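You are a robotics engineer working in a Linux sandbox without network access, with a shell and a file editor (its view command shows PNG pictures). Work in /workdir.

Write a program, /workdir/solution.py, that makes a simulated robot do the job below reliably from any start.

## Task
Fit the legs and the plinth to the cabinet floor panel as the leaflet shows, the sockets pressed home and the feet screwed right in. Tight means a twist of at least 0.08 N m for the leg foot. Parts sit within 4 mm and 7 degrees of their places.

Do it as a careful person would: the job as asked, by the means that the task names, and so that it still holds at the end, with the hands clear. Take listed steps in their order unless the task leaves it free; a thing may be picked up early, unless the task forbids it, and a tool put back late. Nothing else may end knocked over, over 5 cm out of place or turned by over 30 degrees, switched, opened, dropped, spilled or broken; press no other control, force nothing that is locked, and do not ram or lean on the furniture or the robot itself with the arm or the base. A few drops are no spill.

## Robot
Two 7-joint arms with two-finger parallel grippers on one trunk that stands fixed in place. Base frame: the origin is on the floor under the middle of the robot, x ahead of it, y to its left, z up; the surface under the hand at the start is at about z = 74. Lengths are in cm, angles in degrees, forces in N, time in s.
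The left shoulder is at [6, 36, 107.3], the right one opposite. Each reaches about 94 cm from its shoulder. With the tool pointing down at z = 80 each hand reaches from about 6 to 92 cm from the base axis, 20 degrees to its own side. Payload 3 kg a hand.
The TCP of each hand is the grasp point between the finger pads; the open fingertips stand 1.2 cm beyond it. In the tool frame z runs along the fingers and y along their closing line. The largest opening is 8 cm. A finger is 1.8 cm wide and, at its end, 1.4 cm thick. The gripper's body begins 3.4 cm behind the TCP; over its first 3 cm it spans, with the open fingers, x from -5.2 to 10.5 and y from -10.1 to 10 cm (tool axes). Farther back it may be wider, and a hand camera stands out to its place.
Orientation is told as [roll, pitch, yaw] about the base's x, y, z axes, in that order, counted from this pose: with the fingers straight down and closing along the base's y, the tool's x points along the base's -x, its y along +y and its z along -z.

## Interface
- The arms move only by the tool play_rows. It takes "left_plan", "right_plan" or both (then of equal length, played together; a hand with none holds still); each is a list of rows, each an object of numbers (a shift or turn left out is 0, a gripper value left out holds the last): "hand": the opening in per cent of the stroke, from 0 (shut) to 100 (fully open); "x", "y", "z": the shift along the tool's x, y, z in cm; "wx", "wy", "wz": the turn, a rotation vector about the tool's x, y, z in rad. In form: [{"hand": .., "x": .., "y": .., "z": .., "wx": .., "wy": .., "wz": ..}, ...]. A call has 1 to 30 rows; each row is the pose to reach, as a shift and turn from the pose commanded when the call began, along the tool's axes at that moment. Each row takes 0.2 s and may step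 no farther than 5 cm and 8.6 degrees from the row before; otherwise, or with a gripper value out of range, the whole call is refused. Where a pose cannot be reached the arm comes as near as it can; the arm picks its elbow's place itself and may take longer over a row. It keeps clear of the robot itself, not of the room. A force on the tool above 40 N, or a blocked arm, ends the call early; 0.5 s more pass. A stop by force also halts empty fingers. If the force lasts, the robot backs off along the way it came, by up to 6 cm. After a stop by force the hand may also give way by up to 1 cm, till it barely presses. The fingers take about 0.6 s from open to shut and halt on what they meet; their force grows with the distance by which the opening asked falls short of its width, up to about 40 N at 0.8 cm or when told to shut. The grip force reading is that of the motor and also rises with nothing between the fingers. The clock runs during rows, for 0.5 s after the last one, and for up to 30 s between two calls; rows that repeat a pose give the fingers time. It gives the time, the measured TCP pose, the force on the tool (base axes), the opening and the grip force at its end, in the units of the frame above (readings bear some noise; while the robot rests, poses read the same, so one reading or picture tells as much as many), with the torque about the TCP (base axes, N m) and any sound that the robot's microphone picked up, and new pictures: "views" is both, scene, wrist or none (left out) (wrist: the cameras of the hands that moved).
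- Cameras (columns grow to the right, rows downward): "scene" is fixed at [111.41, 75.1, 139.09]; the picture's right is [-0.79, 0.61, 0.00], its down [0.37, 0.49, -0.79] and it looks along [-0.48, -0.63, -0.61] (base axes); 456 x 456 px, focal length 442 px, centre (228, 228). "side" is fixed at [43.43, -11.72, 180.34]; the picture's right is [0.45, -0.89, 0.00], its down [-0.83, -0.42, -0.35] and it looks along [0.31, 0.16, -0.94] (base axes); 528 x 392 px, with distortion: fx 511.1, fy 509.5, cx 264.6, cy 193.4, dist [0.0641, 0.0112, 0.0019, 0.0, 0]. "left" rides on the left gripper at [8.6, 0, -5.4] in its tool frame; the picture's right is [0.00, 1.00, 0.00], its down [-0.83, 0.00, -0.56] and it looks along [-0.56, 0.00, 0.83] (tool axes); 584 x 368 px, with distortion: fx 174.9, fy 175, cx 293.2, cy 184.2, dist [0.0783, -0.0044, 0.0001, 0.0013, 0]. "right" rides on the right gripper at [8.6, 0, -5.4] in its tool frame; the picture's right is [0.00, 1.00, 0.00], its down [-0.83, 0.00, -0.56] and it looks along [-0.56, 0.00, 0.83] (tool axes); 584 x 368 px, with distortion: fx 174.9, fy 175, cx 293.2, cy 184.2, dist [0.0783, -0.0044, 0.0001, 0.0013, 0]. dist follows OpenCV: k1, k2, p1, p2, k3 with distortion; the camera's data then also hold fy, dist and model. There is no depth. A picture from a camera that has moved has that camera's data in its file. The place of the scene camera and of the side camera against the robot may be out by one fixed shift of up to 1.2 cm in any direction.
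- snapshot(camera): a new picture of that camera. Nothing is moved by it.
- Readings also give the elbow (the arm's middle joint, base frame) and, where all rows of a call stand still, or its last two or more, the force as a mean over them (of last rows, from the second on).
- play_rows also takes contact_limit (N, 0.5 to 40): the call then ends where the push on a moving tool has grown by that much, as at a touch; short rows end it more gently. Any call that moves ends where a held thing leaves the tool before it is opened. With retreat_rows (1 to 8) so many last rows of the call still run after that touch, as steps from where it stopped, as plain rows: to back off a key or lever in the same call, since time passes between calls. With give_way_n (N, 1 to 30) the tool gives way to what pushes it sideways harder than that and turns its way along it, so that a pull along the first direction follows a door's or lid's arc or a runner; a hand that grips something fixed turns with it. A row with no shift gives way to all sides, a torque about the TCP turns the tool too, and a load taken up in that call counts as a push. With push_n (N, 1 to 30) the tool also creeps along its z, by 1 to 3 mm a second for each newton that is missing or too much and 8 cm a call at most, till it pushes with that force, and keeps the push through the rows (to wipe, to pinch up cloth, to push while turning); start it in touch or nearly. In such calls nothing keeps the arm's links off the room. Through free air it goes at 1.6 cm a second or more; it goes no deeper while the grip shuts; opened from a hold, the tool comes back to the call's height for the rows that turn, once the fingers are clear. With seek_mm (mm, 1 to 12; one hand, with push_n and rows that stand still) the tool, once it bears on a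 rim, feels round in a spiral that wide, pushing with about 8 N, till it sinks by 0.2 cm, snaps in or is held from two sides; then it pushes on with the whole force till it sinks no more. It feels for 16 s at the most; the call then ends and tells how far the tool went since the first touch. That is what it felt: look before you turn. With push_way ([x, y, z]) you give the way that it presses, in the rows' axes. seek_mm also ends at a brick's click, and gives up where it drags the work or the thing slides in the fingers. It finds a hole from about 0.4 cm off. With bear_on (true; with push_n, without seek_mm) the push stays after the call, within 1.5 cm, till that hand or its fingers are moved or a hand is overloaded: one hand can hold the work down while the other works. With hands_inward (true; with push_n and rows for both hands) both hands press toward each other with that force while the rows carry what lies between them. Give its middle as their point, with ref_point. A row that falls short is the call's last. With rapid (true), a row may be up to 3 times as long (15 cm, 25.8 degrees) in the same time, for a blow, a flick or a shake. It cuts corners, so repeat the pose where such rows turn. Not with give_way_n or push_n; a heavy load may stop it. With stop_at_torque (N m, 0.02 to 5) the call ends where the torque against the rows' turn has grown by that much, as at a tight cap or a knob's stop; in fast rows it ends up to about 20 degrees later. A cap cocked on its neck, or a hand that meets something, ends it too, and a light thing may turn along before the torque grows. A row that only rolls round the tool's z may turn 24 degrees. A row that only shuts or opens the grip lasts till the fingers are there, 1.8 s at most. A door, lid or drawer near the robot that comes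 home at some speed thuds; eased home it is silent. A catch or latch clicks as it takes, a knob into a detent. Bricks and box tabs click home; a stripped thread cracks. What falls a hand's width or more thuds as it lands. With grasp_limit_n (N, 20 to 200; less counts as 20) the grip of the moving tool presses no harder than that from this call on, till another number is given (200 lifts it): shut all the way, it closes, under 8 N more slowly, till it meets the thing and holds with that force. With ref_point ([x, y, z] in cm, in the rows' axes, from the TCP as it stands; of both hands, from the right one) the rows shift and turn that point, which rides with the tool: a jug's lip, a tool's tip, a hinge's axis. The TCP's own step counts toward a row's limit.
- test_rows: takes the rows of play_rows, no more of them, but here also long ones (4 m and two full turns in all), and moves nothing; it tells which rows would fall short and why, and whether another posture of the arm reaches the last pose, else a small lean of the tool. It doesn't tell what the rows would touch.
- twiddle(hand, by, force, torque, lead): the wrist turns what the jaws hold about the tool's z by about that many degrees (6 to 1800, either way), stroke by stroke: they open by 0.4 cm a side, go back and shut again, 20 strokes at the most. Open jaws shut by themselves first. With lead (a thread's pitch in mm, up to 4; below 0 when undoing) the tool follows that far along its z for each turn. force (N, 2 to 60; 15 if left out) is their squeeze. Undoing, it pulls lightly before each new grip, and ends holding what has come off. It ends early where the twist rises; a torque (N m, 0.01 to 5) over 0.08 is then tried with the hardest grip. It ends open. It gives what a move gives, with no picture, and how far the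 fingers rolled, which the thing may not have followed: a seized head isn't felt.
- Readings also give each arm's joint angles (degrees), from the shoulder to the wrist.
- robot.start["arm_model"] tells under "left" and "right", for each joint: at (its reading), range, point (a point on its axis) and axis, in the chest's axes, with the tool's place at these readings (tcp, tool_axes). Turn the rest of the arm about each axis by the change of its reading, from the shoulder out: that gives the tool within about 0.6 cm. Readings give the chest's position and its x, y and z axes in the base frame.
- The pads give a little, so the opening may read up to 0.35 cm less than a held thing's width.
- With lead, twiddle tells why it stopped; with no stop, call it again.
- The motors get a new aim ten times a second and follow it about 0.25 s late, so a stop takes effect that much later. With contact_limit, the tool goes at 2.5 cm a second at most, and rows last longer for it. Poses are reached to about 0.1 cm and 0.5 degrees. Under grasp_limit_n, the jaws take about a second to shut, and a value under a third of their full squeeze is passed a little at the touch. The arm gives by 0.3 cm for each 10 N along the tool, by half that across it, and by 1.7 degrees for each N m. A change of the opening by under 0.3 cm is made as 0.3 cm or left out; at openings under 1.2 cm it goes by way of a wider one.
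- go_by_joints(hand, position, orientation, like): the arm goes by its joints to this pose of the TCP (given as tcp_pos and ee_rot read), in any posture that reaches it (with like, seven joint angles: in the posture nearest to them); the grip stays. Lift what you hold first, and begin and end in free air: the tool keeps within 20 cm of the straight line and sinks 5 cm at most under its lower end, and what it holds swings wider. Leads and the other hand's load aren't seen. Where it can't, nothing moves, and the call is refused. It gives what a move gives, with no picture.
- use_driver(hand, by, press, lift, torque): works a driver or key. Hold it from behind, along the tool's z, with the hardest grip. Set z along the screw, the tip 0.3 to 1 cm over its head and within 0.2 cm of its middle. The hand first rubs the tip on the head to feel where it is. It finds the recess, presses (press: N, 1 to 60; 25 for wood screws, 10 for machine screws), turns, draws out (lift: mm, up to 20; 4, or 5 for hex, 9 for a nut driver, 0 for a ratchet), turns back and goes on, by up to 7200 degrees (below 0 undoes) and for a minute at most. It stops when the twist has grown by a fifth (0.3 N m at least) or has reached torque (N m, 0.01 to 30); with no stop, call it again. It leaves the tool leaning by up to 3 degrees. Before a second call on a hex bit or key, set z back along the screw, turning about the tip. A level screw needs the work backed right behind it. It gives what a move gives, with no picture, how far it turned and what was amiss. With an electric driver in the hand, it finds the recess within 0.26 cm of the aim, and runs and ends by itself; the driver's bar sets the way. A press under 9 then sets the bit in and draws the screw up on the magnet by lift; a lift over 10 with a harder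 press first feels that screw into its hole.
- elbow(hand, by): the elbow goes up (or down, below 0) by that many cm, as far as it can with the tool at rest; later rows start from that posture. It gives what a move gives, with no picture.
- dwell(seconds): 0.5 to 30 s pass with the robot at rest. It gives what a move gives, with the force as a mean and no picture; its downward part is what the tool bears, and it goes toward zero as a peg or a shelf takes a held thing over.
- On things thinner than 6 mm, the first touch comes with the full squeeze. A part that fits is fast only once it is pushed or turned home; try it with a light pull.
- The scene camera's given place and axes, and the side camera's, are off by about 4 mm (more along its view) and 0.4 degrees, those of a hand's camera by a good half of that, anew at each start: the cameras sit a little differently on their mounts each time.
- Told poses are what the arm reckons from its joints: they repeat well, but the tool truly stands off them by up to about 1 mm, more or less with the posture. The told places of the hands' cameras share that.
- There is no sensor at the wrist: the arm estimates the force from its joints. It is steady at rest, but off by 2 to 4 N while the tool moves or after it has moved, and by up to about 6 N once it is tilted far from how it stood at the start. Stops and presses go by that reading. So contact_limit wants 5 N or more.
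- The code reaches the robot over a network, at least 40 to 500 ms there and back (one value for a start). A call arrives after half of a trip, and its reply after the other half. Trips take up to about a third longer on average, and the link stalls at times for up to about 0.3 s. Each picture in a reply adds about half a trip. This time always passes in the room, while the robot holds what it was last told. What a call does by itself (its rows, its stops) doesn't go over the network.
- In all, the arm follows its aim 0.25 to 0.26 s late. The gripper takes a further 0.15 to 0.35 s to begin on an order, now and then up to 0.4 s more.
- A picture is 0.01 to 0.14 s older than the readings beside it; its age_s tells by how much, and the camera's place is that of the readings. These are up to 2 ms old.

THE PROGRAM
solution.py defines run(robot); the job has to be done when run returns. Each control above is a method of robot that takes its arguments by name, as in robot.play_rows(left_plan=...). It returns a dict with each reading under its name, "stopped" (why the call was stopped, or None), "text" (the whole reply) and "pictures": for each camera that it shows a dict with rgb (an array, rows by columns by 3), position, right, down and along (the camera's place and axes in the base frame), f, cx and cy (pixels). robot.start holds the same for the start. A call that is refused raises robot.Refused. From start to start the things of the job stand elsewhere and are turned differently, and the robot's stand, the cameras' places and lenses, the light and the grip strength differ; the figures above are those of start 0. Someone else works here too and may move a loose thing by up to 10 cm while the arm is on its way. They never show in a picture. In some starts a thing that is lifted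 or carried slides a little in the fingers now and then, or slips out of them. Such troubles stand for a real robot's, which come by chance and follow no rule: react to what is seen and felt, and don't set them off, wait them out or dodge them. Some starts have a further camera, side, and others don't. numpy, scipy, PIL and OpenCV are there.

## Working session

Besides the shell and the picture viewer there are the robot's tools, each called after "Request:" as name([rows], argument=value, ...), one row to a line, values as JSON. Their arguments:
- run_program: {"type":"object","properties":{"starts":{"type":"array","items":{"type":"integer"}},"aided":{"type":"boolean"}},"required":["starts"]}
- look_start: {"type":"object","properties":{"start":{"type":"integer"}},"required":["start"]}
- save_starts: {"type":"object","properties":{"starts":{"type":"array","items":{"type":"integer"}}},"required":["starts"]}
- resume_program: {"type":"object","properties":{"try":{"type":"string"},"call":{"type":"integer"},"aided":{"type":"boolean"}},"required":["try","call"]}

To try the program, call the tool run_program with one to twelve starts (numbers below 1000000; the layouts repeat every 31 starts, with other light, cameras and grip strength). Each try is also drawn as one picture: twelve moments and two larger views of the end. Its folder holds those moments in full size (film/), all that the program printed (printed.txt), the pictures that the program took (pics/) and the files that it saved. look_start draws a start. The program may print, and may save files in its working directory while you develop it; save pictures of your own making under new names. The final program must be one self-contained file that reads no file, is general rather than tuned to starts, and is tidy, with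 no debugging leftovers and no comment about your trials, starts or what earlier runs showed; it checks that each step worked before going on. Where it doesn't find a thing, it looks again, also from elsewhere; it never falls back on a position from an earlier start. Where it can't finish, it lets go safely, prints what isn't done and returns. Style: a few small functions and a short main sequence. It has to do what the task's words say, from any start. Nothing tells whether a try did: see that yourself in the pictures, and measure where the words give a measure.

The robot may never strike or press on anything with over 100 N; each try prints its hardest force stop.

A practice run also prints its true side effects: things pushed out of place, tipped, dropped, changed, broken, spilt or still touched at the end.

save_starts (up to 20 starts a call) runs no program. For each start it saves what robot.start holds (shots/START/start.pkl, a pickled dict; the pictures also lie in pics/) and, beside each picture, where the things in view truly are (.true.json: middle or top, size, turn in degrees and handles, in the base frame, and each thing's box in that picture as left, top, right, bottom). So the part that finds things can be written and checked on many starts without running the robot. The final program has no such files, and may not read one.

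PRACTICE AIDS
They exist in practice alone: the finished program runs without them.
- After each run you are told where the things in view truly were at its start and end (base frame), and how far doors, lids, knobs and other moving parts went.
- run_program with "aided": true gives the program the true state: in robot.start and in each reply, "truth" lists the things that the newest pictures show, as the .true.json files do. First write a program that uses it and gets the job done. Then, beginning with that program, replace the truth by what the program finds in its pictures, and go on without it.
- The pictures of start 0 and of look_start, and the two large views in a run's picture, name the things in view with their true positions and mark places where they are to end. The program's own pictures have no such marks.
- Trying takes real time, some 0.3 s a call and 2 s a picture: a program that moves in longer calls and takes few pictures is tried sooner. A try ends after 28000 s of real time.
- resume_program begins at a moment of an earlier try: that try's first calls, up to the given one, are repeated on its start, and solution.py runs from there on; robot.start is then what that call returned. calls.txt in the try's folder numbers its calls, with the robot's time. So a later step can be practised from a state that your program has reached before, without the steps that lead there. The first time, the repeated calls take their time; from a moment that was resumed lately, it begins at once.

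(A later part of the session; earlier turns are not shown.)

View /workdir/o.png

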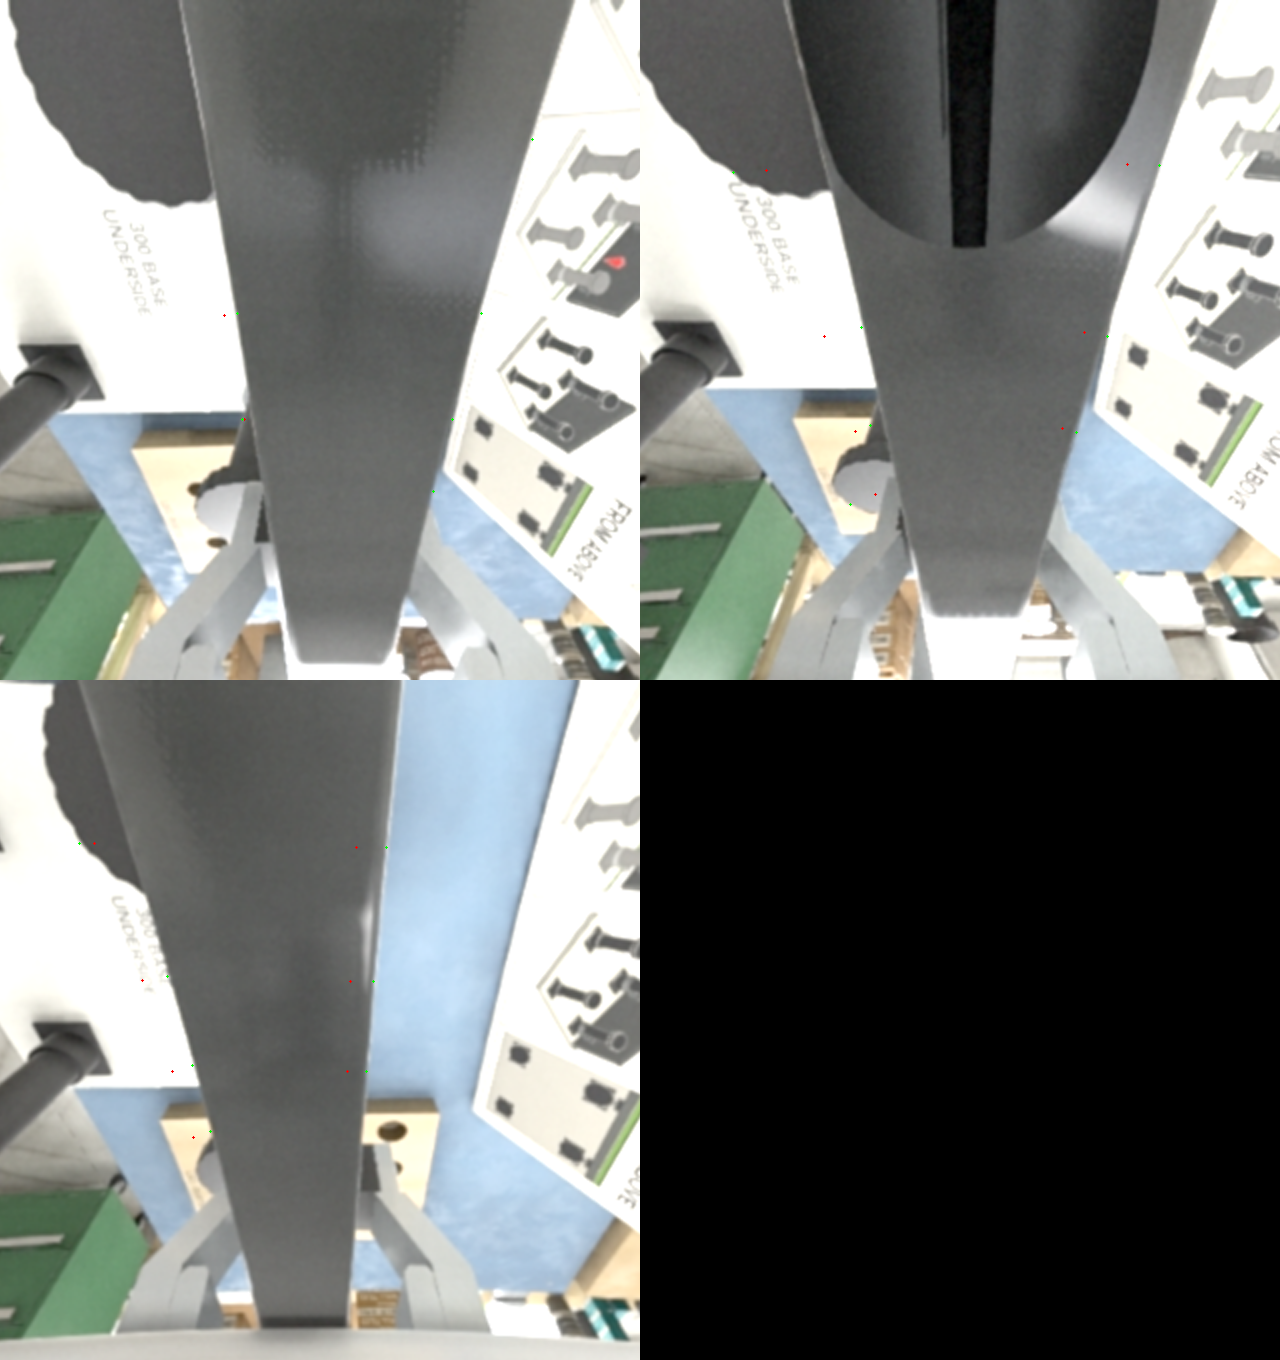

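```bash
cd /workdir && cat mk.sh && wc -l src/*.py && cat src/a_geometry.py src/b_vision.py
```

```text
#!/bin/bash
# mk.sh [extra files]: solution.py = src/* + extras
cd /workdir; python3 - "$@" <<'PY'
import sys,glob
open('solution.py','w').write('\n\n'.join(open(f).read() for f in sorted(glob.glob('src/*.py')))+''.join(open(f).read() for f in sys.argv[1:]))
PY
python3 -m py_compile solution.py && wc -l solution.py
  158 src/a_geometry.py
  319 src/b_vision.py
  151 src/c_arm.py
  196 src/d_bench.py
  108 src/e_plan.py
  272 src/f_steps.py
 1204 total
"""Fit four legs and a plinth to a cabinet floor panel, in the order of the leaflet.

Lengths are in cm, angles in degrees, forces in N. Poses are 4 x 4 matrices in the base frame.
"""
import contextlib
import itertools
from collections import namedtuple

import cv2
import numpy as np
from numpy.linalg import inv, norm
from scipy import ndimage
from scipy.spatial import ConvexHull
from scipy.spatial.transform import Rotation

# ---------------------------------------------------------------- poses

UP = np.array([0.0, 0.0, 1.0])
FINGERS_DOWN = np.diag([-1.0, 1.0, -1.0, 1.0])


def frame(at=(0, 0, 0), yaw=0, pitch=0, roll=0):
    pose = np.eye(4)
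    pose[:3, :3] = Rotation.from_euler('ZXY', [yaw, roll, pitch], degrees=True).as_matrix()
    pose[:3, 3] = at
    return pose


def tool(at, yaw=0, tilt=0):
    """A tool pose; with a tilt the fingers point forward, away from the hand's camera."""
    return frame(at, yaw, -tilt) @ FINGERS_DOWN


def shifted(pose, by):
    return frame(by) @ pose


def raised(pose, by):
    return shifted(pose, by * UP)


def nudged(pose, step, about):
    """The pose after a small shift and turn (six numbers; the turn in rad, about a point)."""
    change = np.eye(4)
    change[:3, :3] = Rotation.from_rotvec(step[3:]).as_matrix()
    change[:3, 3] = step[:3] + about - change[:3, :3] @ about
    return change @ pose


def place(pose, points):
    return points @ pose[:3, :3].T + pose[:3, 3]


def heading(pose):
    return np.degrees(np.arctan2(pose[1, 0], pose[0, 0]))


def lean(pose):
    return np.degrees(np.arccos(np.clip(abs(pose[2, 2]), 0, 1)))


def angle_between(one, other):
    return np.degrees(np.arccos(np.clip(((one * other)[:3, :3].sum() - 1) / 2, -1, 1)))


def wrap(angle, period=360):
    return (angle + period / 2) % period - period / 2


def unit(vectors):
    return vectors / (norm(vectors, axis=-1, keepdims=True) + 1e-12)


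# ---------------------------------------------------------------- shapes

class Solid:
    """A convex piece of a shape, with points strung along its edges; a rim is only a line on the shape."""

    def __init__(self, corners, rim=False):
        self.corners, self.rim = np.array(corners, float), rim
        hull = ConvexHull(self.corners)
        self.planes = np.unique(hull.equations.round(6), axis=0)
        marks = []
        for face, k in np.ndindex(hull.neighbors.shape):
            one, other = hull.equations[[face, hull.neighbors[face, k]], :3]
            if face < hull.neighbors[face, k] and one @ other < 0.9999:
                a, b = self.corners[np.delete(hull.simplices[face], k)]
                count = int(np.clip(norm(b - a) / 0.35, 1, 30))
                marks += [(a + (b - a) * (i + 0.5) / count, b - a, one, other) for i in range(count)]
        self.points, self.ways, self.one, self.other = np.transpose(marks, (1, 0, 2))

    def outline(self, eye):
        """The edge points on the outline seen from eye, their outward normals, and whether they are a rim's."""
        sight = self.points - eye
        chosen = (sight * self.one).sum(1) * (sight * self.other).sum(1) < 0
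        normals = unit(np.cross(self.ways[chosen], sight[chosen]))
        outward = np.sign((normals * (self.one + self.other)[chosen]).sum(1))
        return self.points[chosen], normals * outward[:, None], np.full(len(normals), self.rim)

    def entry(self, eye, points):
        """Where the sight lines to the points enter the solid (1 at the point, inf if never)."""
        slope = (points - eye) @ self.planes[:, :3].T + 1e-12
        cross = -(self.planes[:, :3] @ eye + self.planes[:, 3]) / slope
        first = np.where(slope < 0, cross, 0).max(1)
        return np.where(first < np.where(slope > 0, cross, np.inf).min(1), first, np.inf)

    def depth(self, points):
        """Roughly how far inside the points lie; below zero outside."""
        return -(points @ self.planes[:, :3].T + self.planes[:, 3]).max(-1)


def box(xs, ys, zs):
    return Solid(list(itertools.product(xs, ys, zs)))


def rod(radii, zs, y=0, sides=24, rim=False):
    turns = np.arange(sides) * 2 * np.pi / sides
    return Solid([(r * np.cos(a), y + r * np.sin(a), z) for a in turns for r, z in np.broadcast(radii, zs)], rim)


TABLE, PANEL_TOP, TRAY_TOP = 74.0, 75.8, 76.4
SAFE_LEVEL = 91.0  # no part stands higher
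PANEL_HALF = (14.6, 13.2)
LEGS = [(7.5, 8.8), (7.5, -8.8), (-9.7, 8.8), (-9.7, -8.8)]  # the first two at the green edge
PEG = 1.6

# Each shape stands as it does when fitted, with its x toward the green edge.
SHAPES = {
    'socket': [box((-2.2, 2.2), (-2.8, 2.8), (0, 0.4)), rod(2.05, (0.4, 2.6)),
               rod(0.4, (-1.1, 0), y=PEG, sides=8), rod(0.4, (-1.1, 0), y=-PEG, sides=8)],
    'tube': [rod(1.48, (0.05, 2.15), sides=6), rod((1.6, 1.6, 1.42), (2.15, 11.4, 11.6))],
    'clip': [rod(2.03, (0, 1.4)), box((1.9, 3.5), (-0.28, 0.28), (0, 1.4)), box((3.5, 3.75), (-1, 1), (0, 1.4)),
             rod(1.66, (1.39, 1.4), sides=32, rim=True), rod(2.03, (1.39, 1.4), rim=True)],
    'foot': [rod(1.0, (0, 2.2), sides=12), rod(2.65, (2.2, 3.5))],
    'plinth': [box((-0.8, 0.8), (-13.2, 13.2), (0, 14.5)),
               box((-1.7, -0.8), (7.3, 10.3), (1.85, 4.5)), box((-1.7, -0.8), (-10.3, -7.3), (1.85, 4.5))],
    'spigot': [rod(1.48, (0.05, 2.15), sides=6)],
    'finger': [Solid([(x, y, z) for x in (-1, 1) for z, thick in ((1.3, 1.5), (-3.4, 3)) for y in (0, thick)])],
    'holes': [rod(0.47, (-0.01, 0), y=y, sides=12) for y in (PEG, -PEG)],
}

# count: how many there are; grip: the least and most width between the jaws; tips: the fingertips' height on the
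# part; period: the turn after which it fits again. Heights over the panel: entry, where it meets
# what takes it; release, where the hand lets go; home, where it ends. hover: how far over its
# entry it is held for a last look.
Kind = namedtuple('Kind', 'count grip tips tilts period hover entry release home')
KINDS = {
    'socket': Kind(4, (3.3, 4.4), 0.7, (0, 12, 25), 180, 6, 1.1, 0, 0),
    'tube': Kind(4, (2.8, 3.5), 7.75, (0, 12, 24, 36), 60, 4.5, 2.6, 0.4, 0.4),
    'clip': Kind(2, (5.4, 6.1), 0.25, (0, 8), 360, 5, 12, 7.9, 2.6),
    'foot': Kind(4, (4.8, 5.6), 2.2, (0, 14, 28, 40), 15, 4.5, 12, 11.45, 9.85),
    'plinth': Kind(1, (1.2, 1.9), 10.7, (0, 5), 360, 4, 4, 0, 0),
}


def seat(kind, leg, height):
    """Where a part goes, in the panel's frame, at a height over the panel."""
    return frame((LEGS[0][0] + 4.72, 0, height) if kind == 'plinth' else (*LEGS[leg], height))
# ---------------------------------------------------------------- seeing

class Camera:
    """What is learnt about a hand camera: how it sits on its mount, and its white."""

    def __init__(self):
        self.mount = np.eye(4)
        self.white = None


class View:
    """One picture of a hand camera, in balanced colours."""
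    CLEAR_ROWS = 228  # the fingers stand below this row

    def __init__(self, picture, camera):
        self.camera = camera
        self.told = np.eye(4)
        self.told[:3] = np.transpose([picture[key] for key in ('right', 'down', 'along', 'position')])
        self.focus = np.array([picture['f'], picture.get('fy', picture['f'])])
        self.centre = np.array([picture['cx'], picture['cy']])
        self.lens = picture.get('dist', np.zeros(5))
        rgb = cv2.GaussianBlur(np.float32(picture['rgb']), (0, 0), 0.7)
        if camera.white is None:
            camera.white = white_of(rgb)
        self.rgb = rgb / camera.white / rgb.mean()
        self.light = self.rgb.mean(2)
        self.blue = self.rgb[..., 2] - self.rgb[..., 0]
        self.cues = np.dstack([self.light, 2 * abs(self.blue)])  # all round is lighter or more coloured than a part

    @property
    def pose(self):
        return self.told @ self.camera.mount

    @property
    def eye(self):
        return self.pose[:3, 3]

    def project(self, points):
        x, y, z = np.moveaxis(place(inv(self.pose), points), -1, 0)
        x, y = np.clip([x, y] / np.maximum(z, 0.01), -2.2, 2.2)
        k1, k2, p1, p2, k3 = self.lens
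        r = x * x + y * y
        bulge = 1 + r * (k1 + r * (k2 + r * k3)) + 2 * (p1 * y + p2 * x)
        return np.stack([x * bulge + p2 * r, y * bulge + p1 * r], -1) * self.focus + self.centre

    def sample(self, image, points, rows=CLEAR_ROWS):
        """The image's values at these points of the room; NaN where they are out of sight."""
        spots = np.float32(self.project(points)).reshape(-1, 2)
        sheet = np.resize(spots, (len(spots) // 256 + 1, 256, 2))
        values = cv2.remap(image[:rows], sheet, None, cv2.INTER_LINEAR, borderValue=(np.nan,) * 4)
        return values.reshape(-1, *image.shape[2:])[:len(spots)].reshape(points.shape[:-1] + image.shape[2:])

    def on_level(self, points, level):
        """Where the sight lines through the points meet a level."""
        sight = points - self.eye
        return self.eye + sight * (level - self.eye[2]) / np.minimum(sight[..., 2:], -1e-3)

    def bare(self, points, panel):
        """Whether bare table, tray or panel shows at the points, so that nothing stands there."""
        blue, light = self.sample(self.blue, points), self.sample(self.light, points)
        on_panel = (abs(place(inv(panel), self.on_level(points, PANEL_TOP))[..., :2]) < PANEL_HALF).all(-1)
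        return (blue > 0.13 * (light + 0.4)) | (-blue > 0.21 * (light + 0.3)) | (on_panel & (light > 0.95))


def white_of(rgb):
    """The colour cast of a picture, from its bright and nearly grey pixels."""
    pixels = rgb.reshape(-1, 3)
    pixels = pixels[pixels.max(1) < 245]
    pixels = pixels[pixels.min(1) > np.percentile(pixels.min(1), 75)]
    return np.float32(np.median(pixels / pixels.mean(1, keepdims=True), 0) / [1.02, 1.01, 0.97])


def edges(view, kind, pose, reach, others=(), rows=View.CLEAR_ROWS, ground=0):
    """Look for a shape's outline within reach (cm) of where the pose puts it.

    Gives, for each point of the outline in sight: the point, its outward normal, how far out
    the picture's edge lies, the size of a pixel there and the edge's strength.
    """
    eye = place(inv(pose), view.eye)
    points, normals, rims = map(np.concatenate, zip(*(solid.outline(eye) for solid in SHAPES[kind])))
    points, normals = place(pose, points), normals @ pose[:3, :3].T
    free = points[:, 2] > ground - 0.25
    for other, at in ((kind, pose), *others):
        back = inv(at)
        beside = place(back, points + normals * (0.08 if at is pose else 0.25))
        for solid in SHAPES[other]:
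            entry = solid.entry(place(back, view.eye), beside)
            clear = view.eye[2] + np.minimum(entry, 1e3) * (points[:, 2] - view.eye[2]) < ground
            free &= clear | rims & (at is pose or entry > 1)
    points, normals, rims = points[free], normals[free], rims[free]
    pixel = norm(points - view.eye, axis=1) / view.focus[0]
    span = np.maximum(reach, 1.5 * pixel)[:, None] * np.linspace(-1, 1, 15)
    line = points[:, None] + normals[:, None] * span[..., None]
    half = normals[:, None] * pixel[:, None, None] * 0.7
    outer, inner = view.sample(view.cues, np.array([line + half, line - half]), rows)
    rise = norm(np.where(rims[:, None, None] | (outer > inner), outer - inner, 0 * outer * inner), axis=-1)
    seen = ~np.isnan(rise).any(1)
    rise, span = rise[seen], span[seen]
    index = np.arange(len(rise))
    best = np.clip((rise * (1 - 0.3 * np.linspace(-1, 1, 15) ** 2)).argmax(1), 1, 13)
    before, peak, after = (rise[index, best + k] for k in (-1, 0, 1))
    between = np.clip((after - before) / np.maximum(4 * peak - 2 * before - 2 * after, 1e-6), -1, 1)
    offsets = span[index, best] + between * span[:, -1] / 7
    return points[seen], normals[seen], offsets, pixel[seen], np.clip(peak / 0.1, 0, 1)


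def slopes(points, normals, about):
    """How each outline point moves along its normal under a small shift and turn."""
    return np.hstack([normals, np.cross(points - about, normals)])


def trust(offsets, pixel, strength, reach):
    return strength / (1 + (offsets / np.maximum(reach / 3, pixel / 2)) ** 2) ** 2 / (2 * pixel) ** 2


def fit(measure, pose, freedom, pivot=None, reaches=(0.7, 0.7, 0.4, 0.4, 0.2, 0.2), fewest=25):
    """Move a pose till its outline lies on the pictures' edges.

    measure(pose, reach) lists edges; freedom tells how far the pose may be out along (cm) and
    about (degrees) the axes of the pivot. Gives the pose and the share of the outline that is met.
    """
    pivot = frame(pose[:3, 3]) if pivot is None else pivot
    spread = np.kron(np.eye(2), pivot[:3, :3]) * np.r_[freedom[:3], np.radians(freedom[3:])]
    moved = np.zeros(6)
    for reach in reaches:
        points, normals, offsets, pixel, strength = map(np.concatenate, zip(*measure(pose, reach)))
        slope = slopes(points, normals, pivot[:3, 3]) @ spread
        weighted = slope.T * trust(offsets, pixel, strength, reach)
        step = np.linalg.solve(weighted @ slope + np.eye(6), weighted @ offsets - moved)
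        moved += step
        pose = nudged(pose, spread @ step, pivot[:3, 3])
    met = strength * (abs(offsets - slope @ step) < 0.04 + 0.6 * pixel)
    return pose, met.sum() / max(len(met), fewest)


def calibrate(views, panel):
    """Find the panel's pose and how the cameras sit on their mounts from the panel's holes."""
    cameras = list({view.camera: None for view in views})
    spread = np.r_[2, 2, 0.01, 0, 0, 0.1, np.tile([0.3, 0.3, 0.3, 0.007, 0.007, 0.007], len(cameras))]
    moved = np.zeros(len(spread))
    for reach in (0.7, 0.7, 0.5, 0.5, 0.3, 0.3, 0.2, 0.2):
        matrix, pull, met = np.eye(len(spread)), -moved, []
        for view, leg in itertools.product(views, LEGS):
            points, normals, offsets, pixel, strength = edges(view, 'holes', panel @ frame((*leg, 0)), reach)
            slope = np.zeros((len(points), len(spread)))
            slope[:, :6] = slopes(points, normals, panel[:3, 3])
            first = 6 + 6 * cameras.index(view.camera)
            slope[:, first:first + 6] = -slopes(points, normals, view.eye) @ np.kron(np.eye(2), view.pose[:3, :3])
            weighted = (slope * spread).T * trust(offsets, pixel, strength, reach) * 4
            matrix, pull = matrix + weighted @ (slope * spread), pull + weighted @ offsets
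            met += list(strength * (abs(offsets) < 0.04 + 0.6 * pixel))
        step = np.linalg.solve(matrix, pull)
        moved += step
        panel_step, *camera_steps = (spread * step).reshape(-1, 6)
        panel = nudged(panel, panel_step, panel[:3, 3])
        for camera, change in zip(cameras, camera_steps):
            camera.mount = camera.mount @ nudged(np.eye(4), change, np.zeros(3))
    return panel, sum(met) / max(len(met), 100)


class Grid:
    """Cells over the bench, at a list of levels."""
    LOW, HIGH = np.array([42.0, -55.0]), np.array([102.0, 70.0])

    def __init__(self, size, levels):
        self.size, self.levels = size, np.array(levels, float)
        xs, ys = (np.arange(low, high, size) for low, high in zip(self.LOW, self.HIGH))
        self.points = np.stack(np.meshgrid(xs, ys, self.levels, indexing='ij'), -1)

    def mean(self, values, cells, marks):
        """For each cell (two indices) the mean of the values at the marks (dx, dy, z) around it."""
        steps = np.round(marks[:, :2] / self.size).astype(int)
        level = abs(marks[:, 2:] - self.levels).argmin(1)
        flat = (cells[:, :1] + steps[:, 0]) * values.shape[1] + cells[:, 1:] + steps[:, 1]
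        return values.take(flat * values.shape[2] + level, mode='clip').mean(1)


def spot_panel(views):
    """Search the bench for a white board with a green far edge. Gives a rough pose and a score."""
    grid = Grid(0.4, [PANEL_TOP])
    white, green = np.zeros((2, *grid.points.shape[:3]))
    for view in views:
        red, mid, blue = np.moveaxis(view.rgb, 2, 0)
        plain = (view.rgb.min(2) > 1) & (abs(view.blue) < 0.15 * view.light)
        white = np.fmax(white, view.sample(np.float32(plain), grid.points))
        green = np.fmax(green, view.sample(np.clip((mid - np.maximum(red, blue)) * 8, 0, 1), grid.points))
    along = np.linspace(-0.9, 0.9, 12)

    def outline(margin):
        x, y = np.add(PANEL_HALF, margin)
        return [(-x, y * t, 0) for t in along] + [(x * t, side * y, 0) for t in along for side in (1, -1)]
    stripe = [(PANEL_HALF[0] - 0.4, PANEL_HALF[1] * t, 0) for t in along]
    cells = np.argwhere(ndimage.minimum_filter(ndimage.maximum_filter(white[..., 0], 9), 21) > 0.5)
    best = (np.eye(4), 0)
    for yaw in range(-40, 41) if len(cells) else ():
        inner, outer, edge = (place(frame(yaw=yaw), np.array(m)) for m in (outline(-0.5), outline(0.7), stripe))
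        score = grid.mean(white, cells, inner) - grid.mean(white, cells, outer) + grid.mean(green, cells, edge)
        if score.max() / 2 > best[1]:
            best = frame(grid.points[(*cells[score.argmax()], 0)], yaw), score.max() / 2
    return best


def carve(views, panel, grid):
    """1 in the cells where something may stand, 0 where a picture sees past to bare ground."""
    points = grid.points.reshape(-1, 3)
    left, sightings = np.arange(len(points)), np.zeros(len(points))
    for view in views:
        sightings[left] += ~np.isnan(view.sample(view.light, points[left]))
        left = left[~view.bare(points[left], panel)]
    filled = np.zeros(len(points), np.float32)
    filled[left] = np.where(sightings[left] > 1, 1, 0.5)
    return filled.reshape(grid.points.shape[:3])


def resting(kind, pitch, ground=TABLE, roll=0):
    """The pose of a part that rests on the ground, turned over so far, its middle over the origin."""
    pose = frame(pitch=pitch, roll=roll)
    corners = place(pose, np.vstack([solid.corners for solid in SHAPES[kind]]))
    low, high = corners.min(0), corners.max(0)
    return shifted(pose, [-(low[0] + high[0]) / 2, -(low[1] + high[1]) / 2, ground - low[2]])


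# The ways a loose part can lie: its kind, its pose at heading 0, the headings that look different.
STANCES = [
    ('socket', frame(TRAY_TOP * UP), range(0, 180, 15)),
    ('tube', frame((TRAY_TOP - 2.1) * UP), [0]),
    ('foot', frame((TRAY_TOP - 2.1) * UP), [0]),
    ('clip', resting('clip', 0, TRAY_TOP), range(0, 360, 15)),
    ('plinth', frame(TRAY_TOP * UP), range(0, 180, 3)),
    ('foot', resting('foot', 55), range(0, 360, 20)),
]
LEVELS = [74.7, 75.3, 76.0, 76.7, 77.5, 78.5, 80, 82.5, 85.2, 89]


def stencil(kind, pose):
    """Points inside a part that lies so, and points of the free space round it."""
    span, gap = (17, 2.2) if kind == 'plinth' else (7.5, 0.5)
    flat = np.arange(-span, span, 0.3)
    points = np.stack(np.meshgrid(flat, flat, LEVELS, indexing='ij'), -1)
    own = place(inv(pose), points)
    inside = np.max([solid.depth(own) for solid in SHAPES[kind]], 0) > 0.05
    away = ndimage.distance_transform_edt(~inside.any(2))[..., None] * 0.3
    inside &= points[..., 2] > ground_under(pose)
    if kind == 'plinth':  # lower down it may mirror the tray
        inside &= points[..., 2] > 78
    if kind == 'clip':
        inside &= norm(own[..., :2], axis=-1) > 1.6
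    round_it = (away > gap) & (away < gap + 0.6) & inside.any((0, 1))
    return [marks[np.linspace(0, len(marks) - 1, 101).astype(int)] for marks in (points[inside], points[round_it])]


def ground_under(pose):
    """The level that hides what is below it of a part: pegs, spigots and studs stand in holes."""
    return TRAY_TOP if lean(pose) < 10 else TABLE


def guesses(filled, grid):
    """Poses at which the filled cells look like a part, the best few of each stance."""
    low = filled[..., 3:7].mean(2)
    unseen = ndimage.maximum_filter(ndimage.uniform_filter(low, 25) > 0.85, 17)
    cells = np.argwhere((ndimage.uniform_filter(np.maximum(low, filled[..., 7]), 11) > 0.1) & ~unseen)
    for kind, stance, yaws in STANCES:
        inner, outer = stencil(kind, stance)
        scores = np.array([2 * grid.mean(filled, cells, place(frame(yaw=yaw), inner)) - 1
                           - grid.mean(filled, cells, place(frame(yaw=yaw), outer)) for yaw in yaws])
        for _ in range(7):
            turn, cell = np.unravel_index(scores.argmax(), scores.shape)
            if scores[turn, cell] < 0.2:
                break
            yield kind, frame([*grid.points[(*cells[cell], 0)][:2], 0], yaws[turn]) @ stance, scores[turn, cell]
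            scores[:, norm(cells - cells[cell], axis=1) * grid.size < 3] = 0


def fit_part(views, kind, pose, others=(), freedom=(1, 1, 0.2, 0.3, 0.3, 15)):
    """Refine a loose part's pose."""
    def measure(at, reach):
        return [edges(view, kind, at, reach, others, ground=ground_under(pose)) for view in views]
    if kind == 'plinth':
        pose = fit(measure, pose, freedom, reaches=(1.5, 1.5, 1, 1))[0]
        pose = max((pose, pose @ frame(yaw=180)), key=lambda at: channel_shine(views, at))
    return fit(measure, pose, freedom)


def channel_shine(views, plinth):
    """How much brighter the plinth is where its metal channels should be than above them."""
    lips = np.array([(-1.7, side * y, z) for side in (1, -1) for y in (7.8, 9.8) for z in (2.7, 3.7)])
    shine = [view.sample(view.light, place(plinth, lips)) - view.sample(view.light, place(plinth, lips + (0.9, 0, 3.5)))
             for view in views if place(inv(plinth), view.eye)[0] < -6]
    return np.nansum(shine) / (np.isfinite(shine).sum() + 1)


def middle(kind, pose):
    return place(pose, np.vstack([solid.corners for solid in SHAPES[kind]])).mean(0)


def best_fit(views, kind, pose, others):
    """Fit a part in the nearest pictures, starting from a guess and, if that is poor, from beside it."""
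    views = sorted(views, key=lambda view: norm(view.eye - pose[:3, 3]))[:7]
    best = fit_part(views, kind, pose, others)
    for way in (1, -1):
        if 0.25 < best[1] < 0.7 and (kind in ('socket', 'clip', 'plinth') or lean(pose) > 10):
            change = frame((0, 1.5 * way, 0)) if kind == 'plinth' else frame(yaw=25 * way)
            about = frame(middle(kind, pose), heading(pose))
            best = max(best, fit_part(views, kind, about @ change @ inv(about) @ pose, others), key=lambda found: found[1])
    return best


def find_parts(views, panel, wanted, known):
    """Find loose parts, as many of each kind as wanted tells, besides the known ones."""
    grid = Grid(0.3, LEVELS)
    tried = [(kind, *best_fit(views, kind, pose, known), score)
             for kind, pose, score in guesses(carve(views, panel, grid), grid) if wanted[kind]]
    found = []
    for kind, pose, quality, score in sorted(tried, key=lambda guess: -guess[2] - guess[3] / 2):
        apart = all(norm((middle(kind, pose) - middle(*other))[:2]) > 3 for other in known + found)
        if apart and quality > 0.5 and sum(other == kind for other, _ in found) < wanted[kind]:
            found.append((kind, pose))
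    return [(kind, best_fit(views, kind, pose, known + found[:i] + found[i + 1:])[0])
            for i, (kind, pose) in enumerate(found)]
```

```bash
cd /workdir && cat src/c_arm.py src/d_bench.py
```

```text
# ---------------------------------------------------------------- moving

class Upset(Exception):
    """A step did not go as it should."""


class Stuck(Exception):
    """A step cannot be done, and trying again will not help."""


class Arm:
    """One arm, moved to poses of the base frame."""
    STRETCH, HAND_LENGTH, WRIST_OFFSET, STIFFNESS = 71.9, 20.7, 8.8, 24

    def __init__(self, robot, name):
        self.robot, self.name = robot, name
        self.side = 1 if name == 'left' else -1
        self.shoulder = np.add(robot.start['chest position'], robot.start['arm_model'][name]['point'][0])
        self.rest = tool((56, 8 + 61 * self.side, 104))
        self.camera = Camera()
        self.load, self.held = None, None  # the part in the jaws, and its pose in the tool's frame
        self.sounds = ''
        self.note(robot.start)

    def note(self, reply):
        """Take in the readings of a reply."""
        self.reply = reply
        self.pose = frame(reply[f'{self.name}_tcp_pos'])
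        self.pose[:3, :3] = Rotation.from_euler('xyz', reply[f'{self.name}_ee_rot'], degrees=True).as_matrix()
        self.pose = self.pose @ FINGERS_DOWN
        self.width = reply[f'{self.name}_gripper_width']
        self.force = np.array(reply[f'{self.name}_ft_force'])
        self.wound = abs(reply[f'{self.name}_joint angles'][2]) > 75  # the elbow has drifted far aside
        self.sounds += str(reply.get('heard', ''))

    def bearing(self, at):
        return np.degrees(np.arctan2(*(at - self.shoulder)[1::-1]))

    def slack(self, pose):
        """How much farther the arm could stretch at this pose."""
        wrist = place(pose, -self.HAND_LENGTH * UP) - self.shoulder
        along = wrist @ pose[:3, 2]
        return self.STRETCH - np.hypot(along, np.sqrt(wrist @ wrist - along ** 2) - self.WRIST_OFFSET)

    def leant(self, pose):
        """The pose, with the wrist leant back toward the shoulder if it is out of reach."""
        back = np.radians(2) * unit(np.cross(UP, self.shoulder - pose[:3, 3]))
        for _ in range(15):
            if self.slack(pose) < 0.3:
                pose = nudged(pose, np.r_[0, 0, 0, back], pose[:3, 3])
        return pose

    def split(self, pose):
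        """A pose as place, lean (a rotation vector) and the wrist's roll from its mid-range."""
        swing = unit(np.cross(-UP, pose[:3, 2])) * np.degrees(np.arccos(np.clip(-pose[2, 2], -1, 1)))
        level = Rotation.from_rotvec(-swing, degrees=True).as_matrix() @ (pose @ FINGERS_DOWN)[:3, :3]
        return np.r_[pose[:3, 3], swing[:2], wrap(heading(level) - self.bearing(pose[:3, 3]) + 45 * self.side)]

    def join(self, six):
        pose = tool(six[:3], six[5] + self.bearing(six[:3]) - 45 * self.side)
        return nudged(pose, np.radians([0, 0, 0, six[3], six[4], 0]), six[:3])

    def way(self, start, goals, step=4.5):
        """Poses from the start through the goals, in steps short enough for a row."""
        poses = []
        for a, b in itertools.pairwise(map(self.split, [start, *goals])):
            count, excess = norm((b - a)[:3]) / step, np.inf
            while excess > 1:
                stretch = [self.join(six) for six in np.linspace(a, b, int(count) + 2)]
                excess = max(angle_between(*pair) for pair in itertools.pairwise(stretch)) / 7.5
                count = (int(count) + 1) * excess
            poses += stretch[1:]
        return poses

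    def rows(self, poses, width=None):
        rows = []
        for pose in poses:
            change = inv(self.pose) @ pose
            numbers = np.r_[change[:3, 3], Rotation.from_matrix(change[:3, :3]).as_rotvec()]
            rows.append(dict(zip(('x', 'y', 'z', 'wx', 'wy', 'wz'), numbers.tolist())))
            if width is not None:
                rows[-1]['hand'] = min(100.0, width / 0.08)
        return {f'{self.name}_plan': rows}

    def play(self, poses, width=None, **options):
        """Play one call of rows; false if it ended early."""
        self.note(self.robot.play_rows(**self.rows(poses, width), **options))
        return not self.reply['stopped'] and not any('out of reach' in key for key in self.reply)

    def go(self, *goals, step=4.5, **options):
        poses = self.way(self.pose, goals, step)
        return all(self.play(poses[i:i + 20], **options) for i in range(0, len(poses), 20))

    def must_go(self, *goals, **options):
        if not self.go(*goals, **options):
            raise Upset(f'the {self.name} hand was stopped on its way')

    def unwind(self):
        """At the resting place, bring the elbow back over the line from shoulder to hand."""
        self.note(self.robot.go_by_joints(hand=self.name, position=self.rest[:3, 3].tolist(), orientation=[0, 0, 0],
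                                          like=[-25, 10, 0, 120, 0, 55, -25]))

    def over(self, pose):
        return self.pose[2, 3] - pose[2, 3]

    def lower(self, goal):
        """Go down slowly till something is touched twice at one height; gives how far short that is."""
        for _ in range(6):
            before = self.pose
            if self.go(goal, step=0.4, contact_limit=8) or self.over(before) > -0.12:
                break
        return self.over(goal)

    def press(self, force, poses=(), **options):
        """Bear straight down with a force, standing still or while going through the poses."""
        self.play(poses or [self.pose] * 10, push_n=force, push_way=(-self.pose[2, :3]).tolist(), **options)

    def ease(self):
        """Take the push off the tool."""
        for _ in range(2):
            if self.force[2] > 4:
                self.go(raised(self.pose, self.force[2] / self.STIFFNESS))

    def holds(self, kind):
        least, most = KINDS[kind].grip
        return least < self.width < most

    def grip(self, width):
        self.play([self.pose] * 2, width)

    def screw(self):
        """Turn a foot in by some strokes; true once it is tight."""
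        self.note(self.robot.twiddle(hand=self.name, by=900, force=15, lead=4, torque=0.2))
        return 'torque asked' in str(self.reply['stopped'])

    def look(self):
        return View(self.robot.snapshot(camera=self.name)['pictures'][self.name], self.camera)

    def fingers(self):
        return [('finger', self.pose @ frame(yaw=yaw) @ frame((0, self.width / 2, 0))) for yaw in (0, 180)]


def hand_points(opening):
    """Points on the fingers, the gripper's body and the wrist, in the tool's frame."""
    fingers = [(x, side * (opening / 2 + out * (1.4 + 0.33 * (1.2 - z))), z) for x in (-0.9, 0, 0.9)
               for side in (1, -1) for out in (0, 0.5, 1) for z in (1.2, 0, -1.2, -2.4)]
    xs, ys = np.linspace(-5.2, 10.5, 12), np.linspace(-10.1, 10.1, 15)
    body = [(x, y, z) for x in xs for y in ys for z in (-3.4, -6.5, -10)
            if z == -3.4 or x in xs[[0, -1]] or y in ys[[0, -1]]]
    wrist = [(7 * np.cos(a), 7 * np.sin(a), z) for a in np.arange(0, 6.2, 0.3) for z in (-14, -18, -22, -26)]
    return np.array(fingers + body + wrist)
# ---------------------------------------------------------------- the bench

class Part:
    """A part: loose, with its pose in the base frame, or on a leg, with its pose on the panel."""

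    def __init__(self, kind, pose):
        self.kind, self.pose = kind, pose
        self.leg, self.done = None, False


class Bench:
    """The two arms and all that is known of the things before them."""
    MAP = Grid(0.3, [TRAY_TOP])

    def __init__(self, robot):
        self.arms = [Arm(robot, 'left'), Arm(robot, 'right')]
        self.panel = None
        self.parts = []
        self.ground = np.full(self.MAP.points.shape[:2], TRAY_TOP, np.float32)

    def where(self, part):
        return part.pose if part.leg is None else self.panel @ part.pose

    def fitted(self, kind, leg):
        return next((part for part in self.parts if (part.kind, part.leg) == (kind, leg)), None)

    def things(self, *without):
        """Kind and pose of the parts that are not in a hand."""
        without += tuple(arm.load for arm in self.arms)
        return [(part.kind, self.where(part)) for part in self.parts if part not in without]

    def heights(self, margin, *without):
        """A map of the highest thing within a margin of each cell."""
        heights = self.ground.copy()
        things = [(solid.corners, pose) for kind, pose in self.things(*without) for solid in SHAPES[kind]]
        if self.panel is not None:
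            things.append((np.array([(x, y, 0) for x in (1, -1) for y in (1, -1)]) * (*PANEL_HALF, 0), self.panel))
        for corners, pose in things:
            corners = place(pose, corners)
            outline = cv2.convexHull(np.int32((corners[:, 1::-1] - Grid.LOW[::-1]) / self.MAP.size * 16))
            heights = np.maximum(heights, cv2.fillConvexPoly(0 * heights, outline, corners[:, 2].max(), shift=4))
        size = 2 * round(margin / self.MAP.size) + 1
        return cv2.dilate(heights, cv2.getStructuringElement(cv2.MORPH_ELLIPSE, (size, size)))

    def clearance(self, heights, pose, points):
        """How far the points, held at the pose, stay above a map of heights."""
        points = place(pose, points)
        cells = np.clip(np.round((points[:, :2] - Grid.LOW) / self.MAP.size), 0, np.subtract(heights.shape, 1))
        return (points[:, 2] - heights[tuple(cells.astype(int).T)]).min()

    def travel(self, arm, goal, width=None):
        """Take a hand and its load up, over all that is in the way, and down to the goal."""
        points, heights = hand_points(8), self.heights(1.5)
        if arm.load:
            points = np.vstack([points, *(place(arm.held, solid.points) for solid in SHAPES[arm.load.kind])])
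        level = max(pose[2, 3] - self.clearance(heights, pose, points) + 3 for pose in arm.way(arm.pose, [goal], 1.5))
        up, over = (arm.leant(raised(pose, max(level - pose[2, 3], 0))) for pose in (arm.pose, goal))
        if norm((goal - arm.pose)[:2, 3]) > 1 or angle_between(goal, arm.pose) > 3 or level < goal[2, 3]:
            arm.must_go(up, over, width=width)
        if level > goal[2, 3]:
            arm.must_go(goal, step=1.2, width=width)

    def park(self, arm):
        if norm(arm.pose - arm.rest) > 0.5:
            self.travel(arm, arm.rest, width=8)
            arm.unwind()

    def make_way(self, arm):
        """Get an arm ready for work, with the other one out of its way."""
        for other in self.arms:
            if other is not arm or arm.wound:
                self.park(other)

    def look_from(self, arm, at, yaw):
        """Take a picture from a place, or from as near to it as the arm gets."""
        pose = tool(at, yaw)
        while arm.slack(pose) < 1:
            pose = shifted(pose, unit(arm.shoulder - pose[:3, 3]) * (1, 1, 0))
        self.make_way(arm)
        with contextlib.suppress(Upset):
            self.travel(arm, pose)
        return arm.look()

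    def round_of_looks(self, arm, middle, height):
        """Four pictures of a place from four sides."""
        spots = ((0, -13, 60), (0, 2, 0), (2, 14, -65), (8, 2, -175))
        return [self.look_from(arm, (middle[0] + x, middle[1] + y * arm.side, height), yaw * arm.side)
                for x, y, yaw in spots]

    def find_panel(self):
        """Find the bare panel, and set up both hand cameras on its holes. Gives the pictures."""
        left = self.arms[0]
        views = []
        for x, y in ((70, 14), (76, 0), (70, 30), (62, 10)):
            views.append(self.look_from(left, (x, y, 106), 0))
            self.panel, score = spot_panel(views)
            if score > 0.75:
                break
        else:
            self.panel = None
            raise Upset('the panel was not found')
        for arm in self.arms:
            for x, y, z, yaw in ((-3, 2, 17, 70), (-3, 4, 20, 0), (-3, 7, 17, -75), (-6, 2, 17, -170)):
                views.append(self.look_from(arm, place(self.panel, np.array([x, y * arm.side, z])), yaw * arm.side))
        self.panel, quality = calibrate(views, spot_panel(views)[0])
        if quality < 0.6:
            self.panel = None
            raise Upset("the panel's holes were not made out")
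        return views

    def follow_panel(self, views, hiding=(), freedom=(0.5, 0.5, 0.01, 0, 0, 2)):
        """Refine the panel's pose by its holes and sockets; gives how well they were met."""
        def measure(panel, reach):
            standing = [(part.kind, panel @ part.pose) for part in self.parts if part.leg is not None]
            return [edges(view, 'socket' if self.fitted('socket', leg) else 'holes', at, reach,
                          [other for other in standing if norm(other[1] - at) > 0.1] + list(hiding), ground=PANEL_TOP)
                    for view in views for leg in range(4) for at in [panel @ seat('socket', leg, 0)]]
        panel, quality = fit(measure, self.panel, freedom)
        if quality > 0.5:
            self.panel = panel
        return quality

    def refind_panel(self, arm):
        """Find the panel again after it has moved. Gives the pictures."""
        views = []
        for x, y, yaw in ((-2, 2, 0), (2, 6, -75), (4, 0, -170), (0, -4, 70)):
            views.append(self.look_from(arm, self.panel[:3, 3] + (x, y * arm.side, 28), yaw * arm.side))
            panel, score = spot_panel(views)
            if len(views) > 1 and score > 0.6:
                before, self.panel = self.panel, panel
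                if self.follow_panel(views) > 0.6:
                    return views
                self.panel = before
        raise Upset('the panel was not found again')

    def sight(self, part, view):
        """Refine where a part stands; gives how far that is from where it was thought to be."""
        if part.leg is not None and self.follow_panel([view]) < 0.4:
            raise Upset('the panel is not where it was')
        before = self.where(part)
        freedom = (1, 1, 0.02, 0.1, 0.1, 8) if part.leg is None else (0.1, 0.1, 0.3, 0.1, 0.1, 1)
        pose, quality = fit_part([view], part.kind, before, self.things(part), freedom)
        if quality < 0.45:
            raise Upset(f'a {part.kind} is not where it was')
        part.pose = pose if part.leg is None else inv(self.panel) @ pose
        return norm((pose - before)[:3, 3])

    def tube_top_offset(self, view, leg, hiding):
        """How far the top of a fitted tube stands off the axis of its leg."""
        tube = self.fitted('tube', leg)
        if not tube:
            return np.zeros(3)
        pose, others = self.where(tube), self.things(tube) + hiding
        leaning, quality = fit(lambda at, reach: [edges(view, 'tube', at, reach, others)],
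                               pose, (0.03, 0.03, 0.01, 1.5, 1.5, 0), reaches=(0.4, 0.4, 0.2, 0.2))
        return (place(leaning, 11.6 * UP) - place(pose, 11.6 * UP)) * (1, 1, 0) * (quality > 0.5)

    def sits(self, part, views):
        """How well the pictures show a fitted part in its place."""
        expected, others = self.where(part), self.things(part)
        pose, quality = fit(lambda at, reach: [edges(view, part.kind, at, reach, others, ground=PANEL_TOP) for view in views],
                            expected, (0.1, 0.1, 0.2, 0.3, 0.3, 4), reaches=(0.4, 0.4, 0.2, 0.2), fewest=12)
        return pose, quality

    def inspect(self, arm, part):
        """See that a part sits in its place."""
        view = arm.look()
        self.follow_panel([view])
        return self.sits(part, [view])

    def take_stock(self):
        """Find the panel and all loose parts."""
        self.survey(self.find_panel() if self.panel is None else self.refind_panel(self.arms[0]))

    def missing(self):
        return {kind: KINDS[kind].count - sum(part.kind == kind for part in self.parts) for kind in KINDS}

    def survey(self, views):
        """Look over the bench on both sides of the panel and list the loose parts afresh."""
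        self.parts = [part for part in self.parts if part.leg is not None]
        for x, aside, height in ((72, 32, 105), (68, 24, 108), (76, 40, 104)):
            if not any(self.missing().values()):
                break
            for arm in self.arms:
                views = views + self.round_of_looks(arm, (x, self.panel[1, 3] + aside * arm.side), height)
            self.parts += [Part(*found) for found in find_parts(views, self.panel, self.missing(), self.things())]
            self.map_ground(views)
            views = []

    def map_ground(self, views):
        """Map the table, the trays on it, and the slope of whatever stands behind them."""
        blue = np.array([view.sample(view.blue / (view.light + 0.4), self.MAP.points[..., 0, :]) for view in views])
        trays = ndimage.binary_opening((blue < -0.2).any(0) & ~(blue > 0.13).any(0), np.ones((5, 5)))
        behind = (carve(views, self.panel, self.MAP)[..., 0] > 0) & (self.MAP.points[..., 0, 0] > 80)
        slope = 1.8 * self.MAP.size * ndimage.binary_opening(behind, np.ones((15, 45))).cumsum(0)
        self.ground = np.float32(np.where(trays | (slope > 0), TRAY_TOP + slope, TABLE))
```

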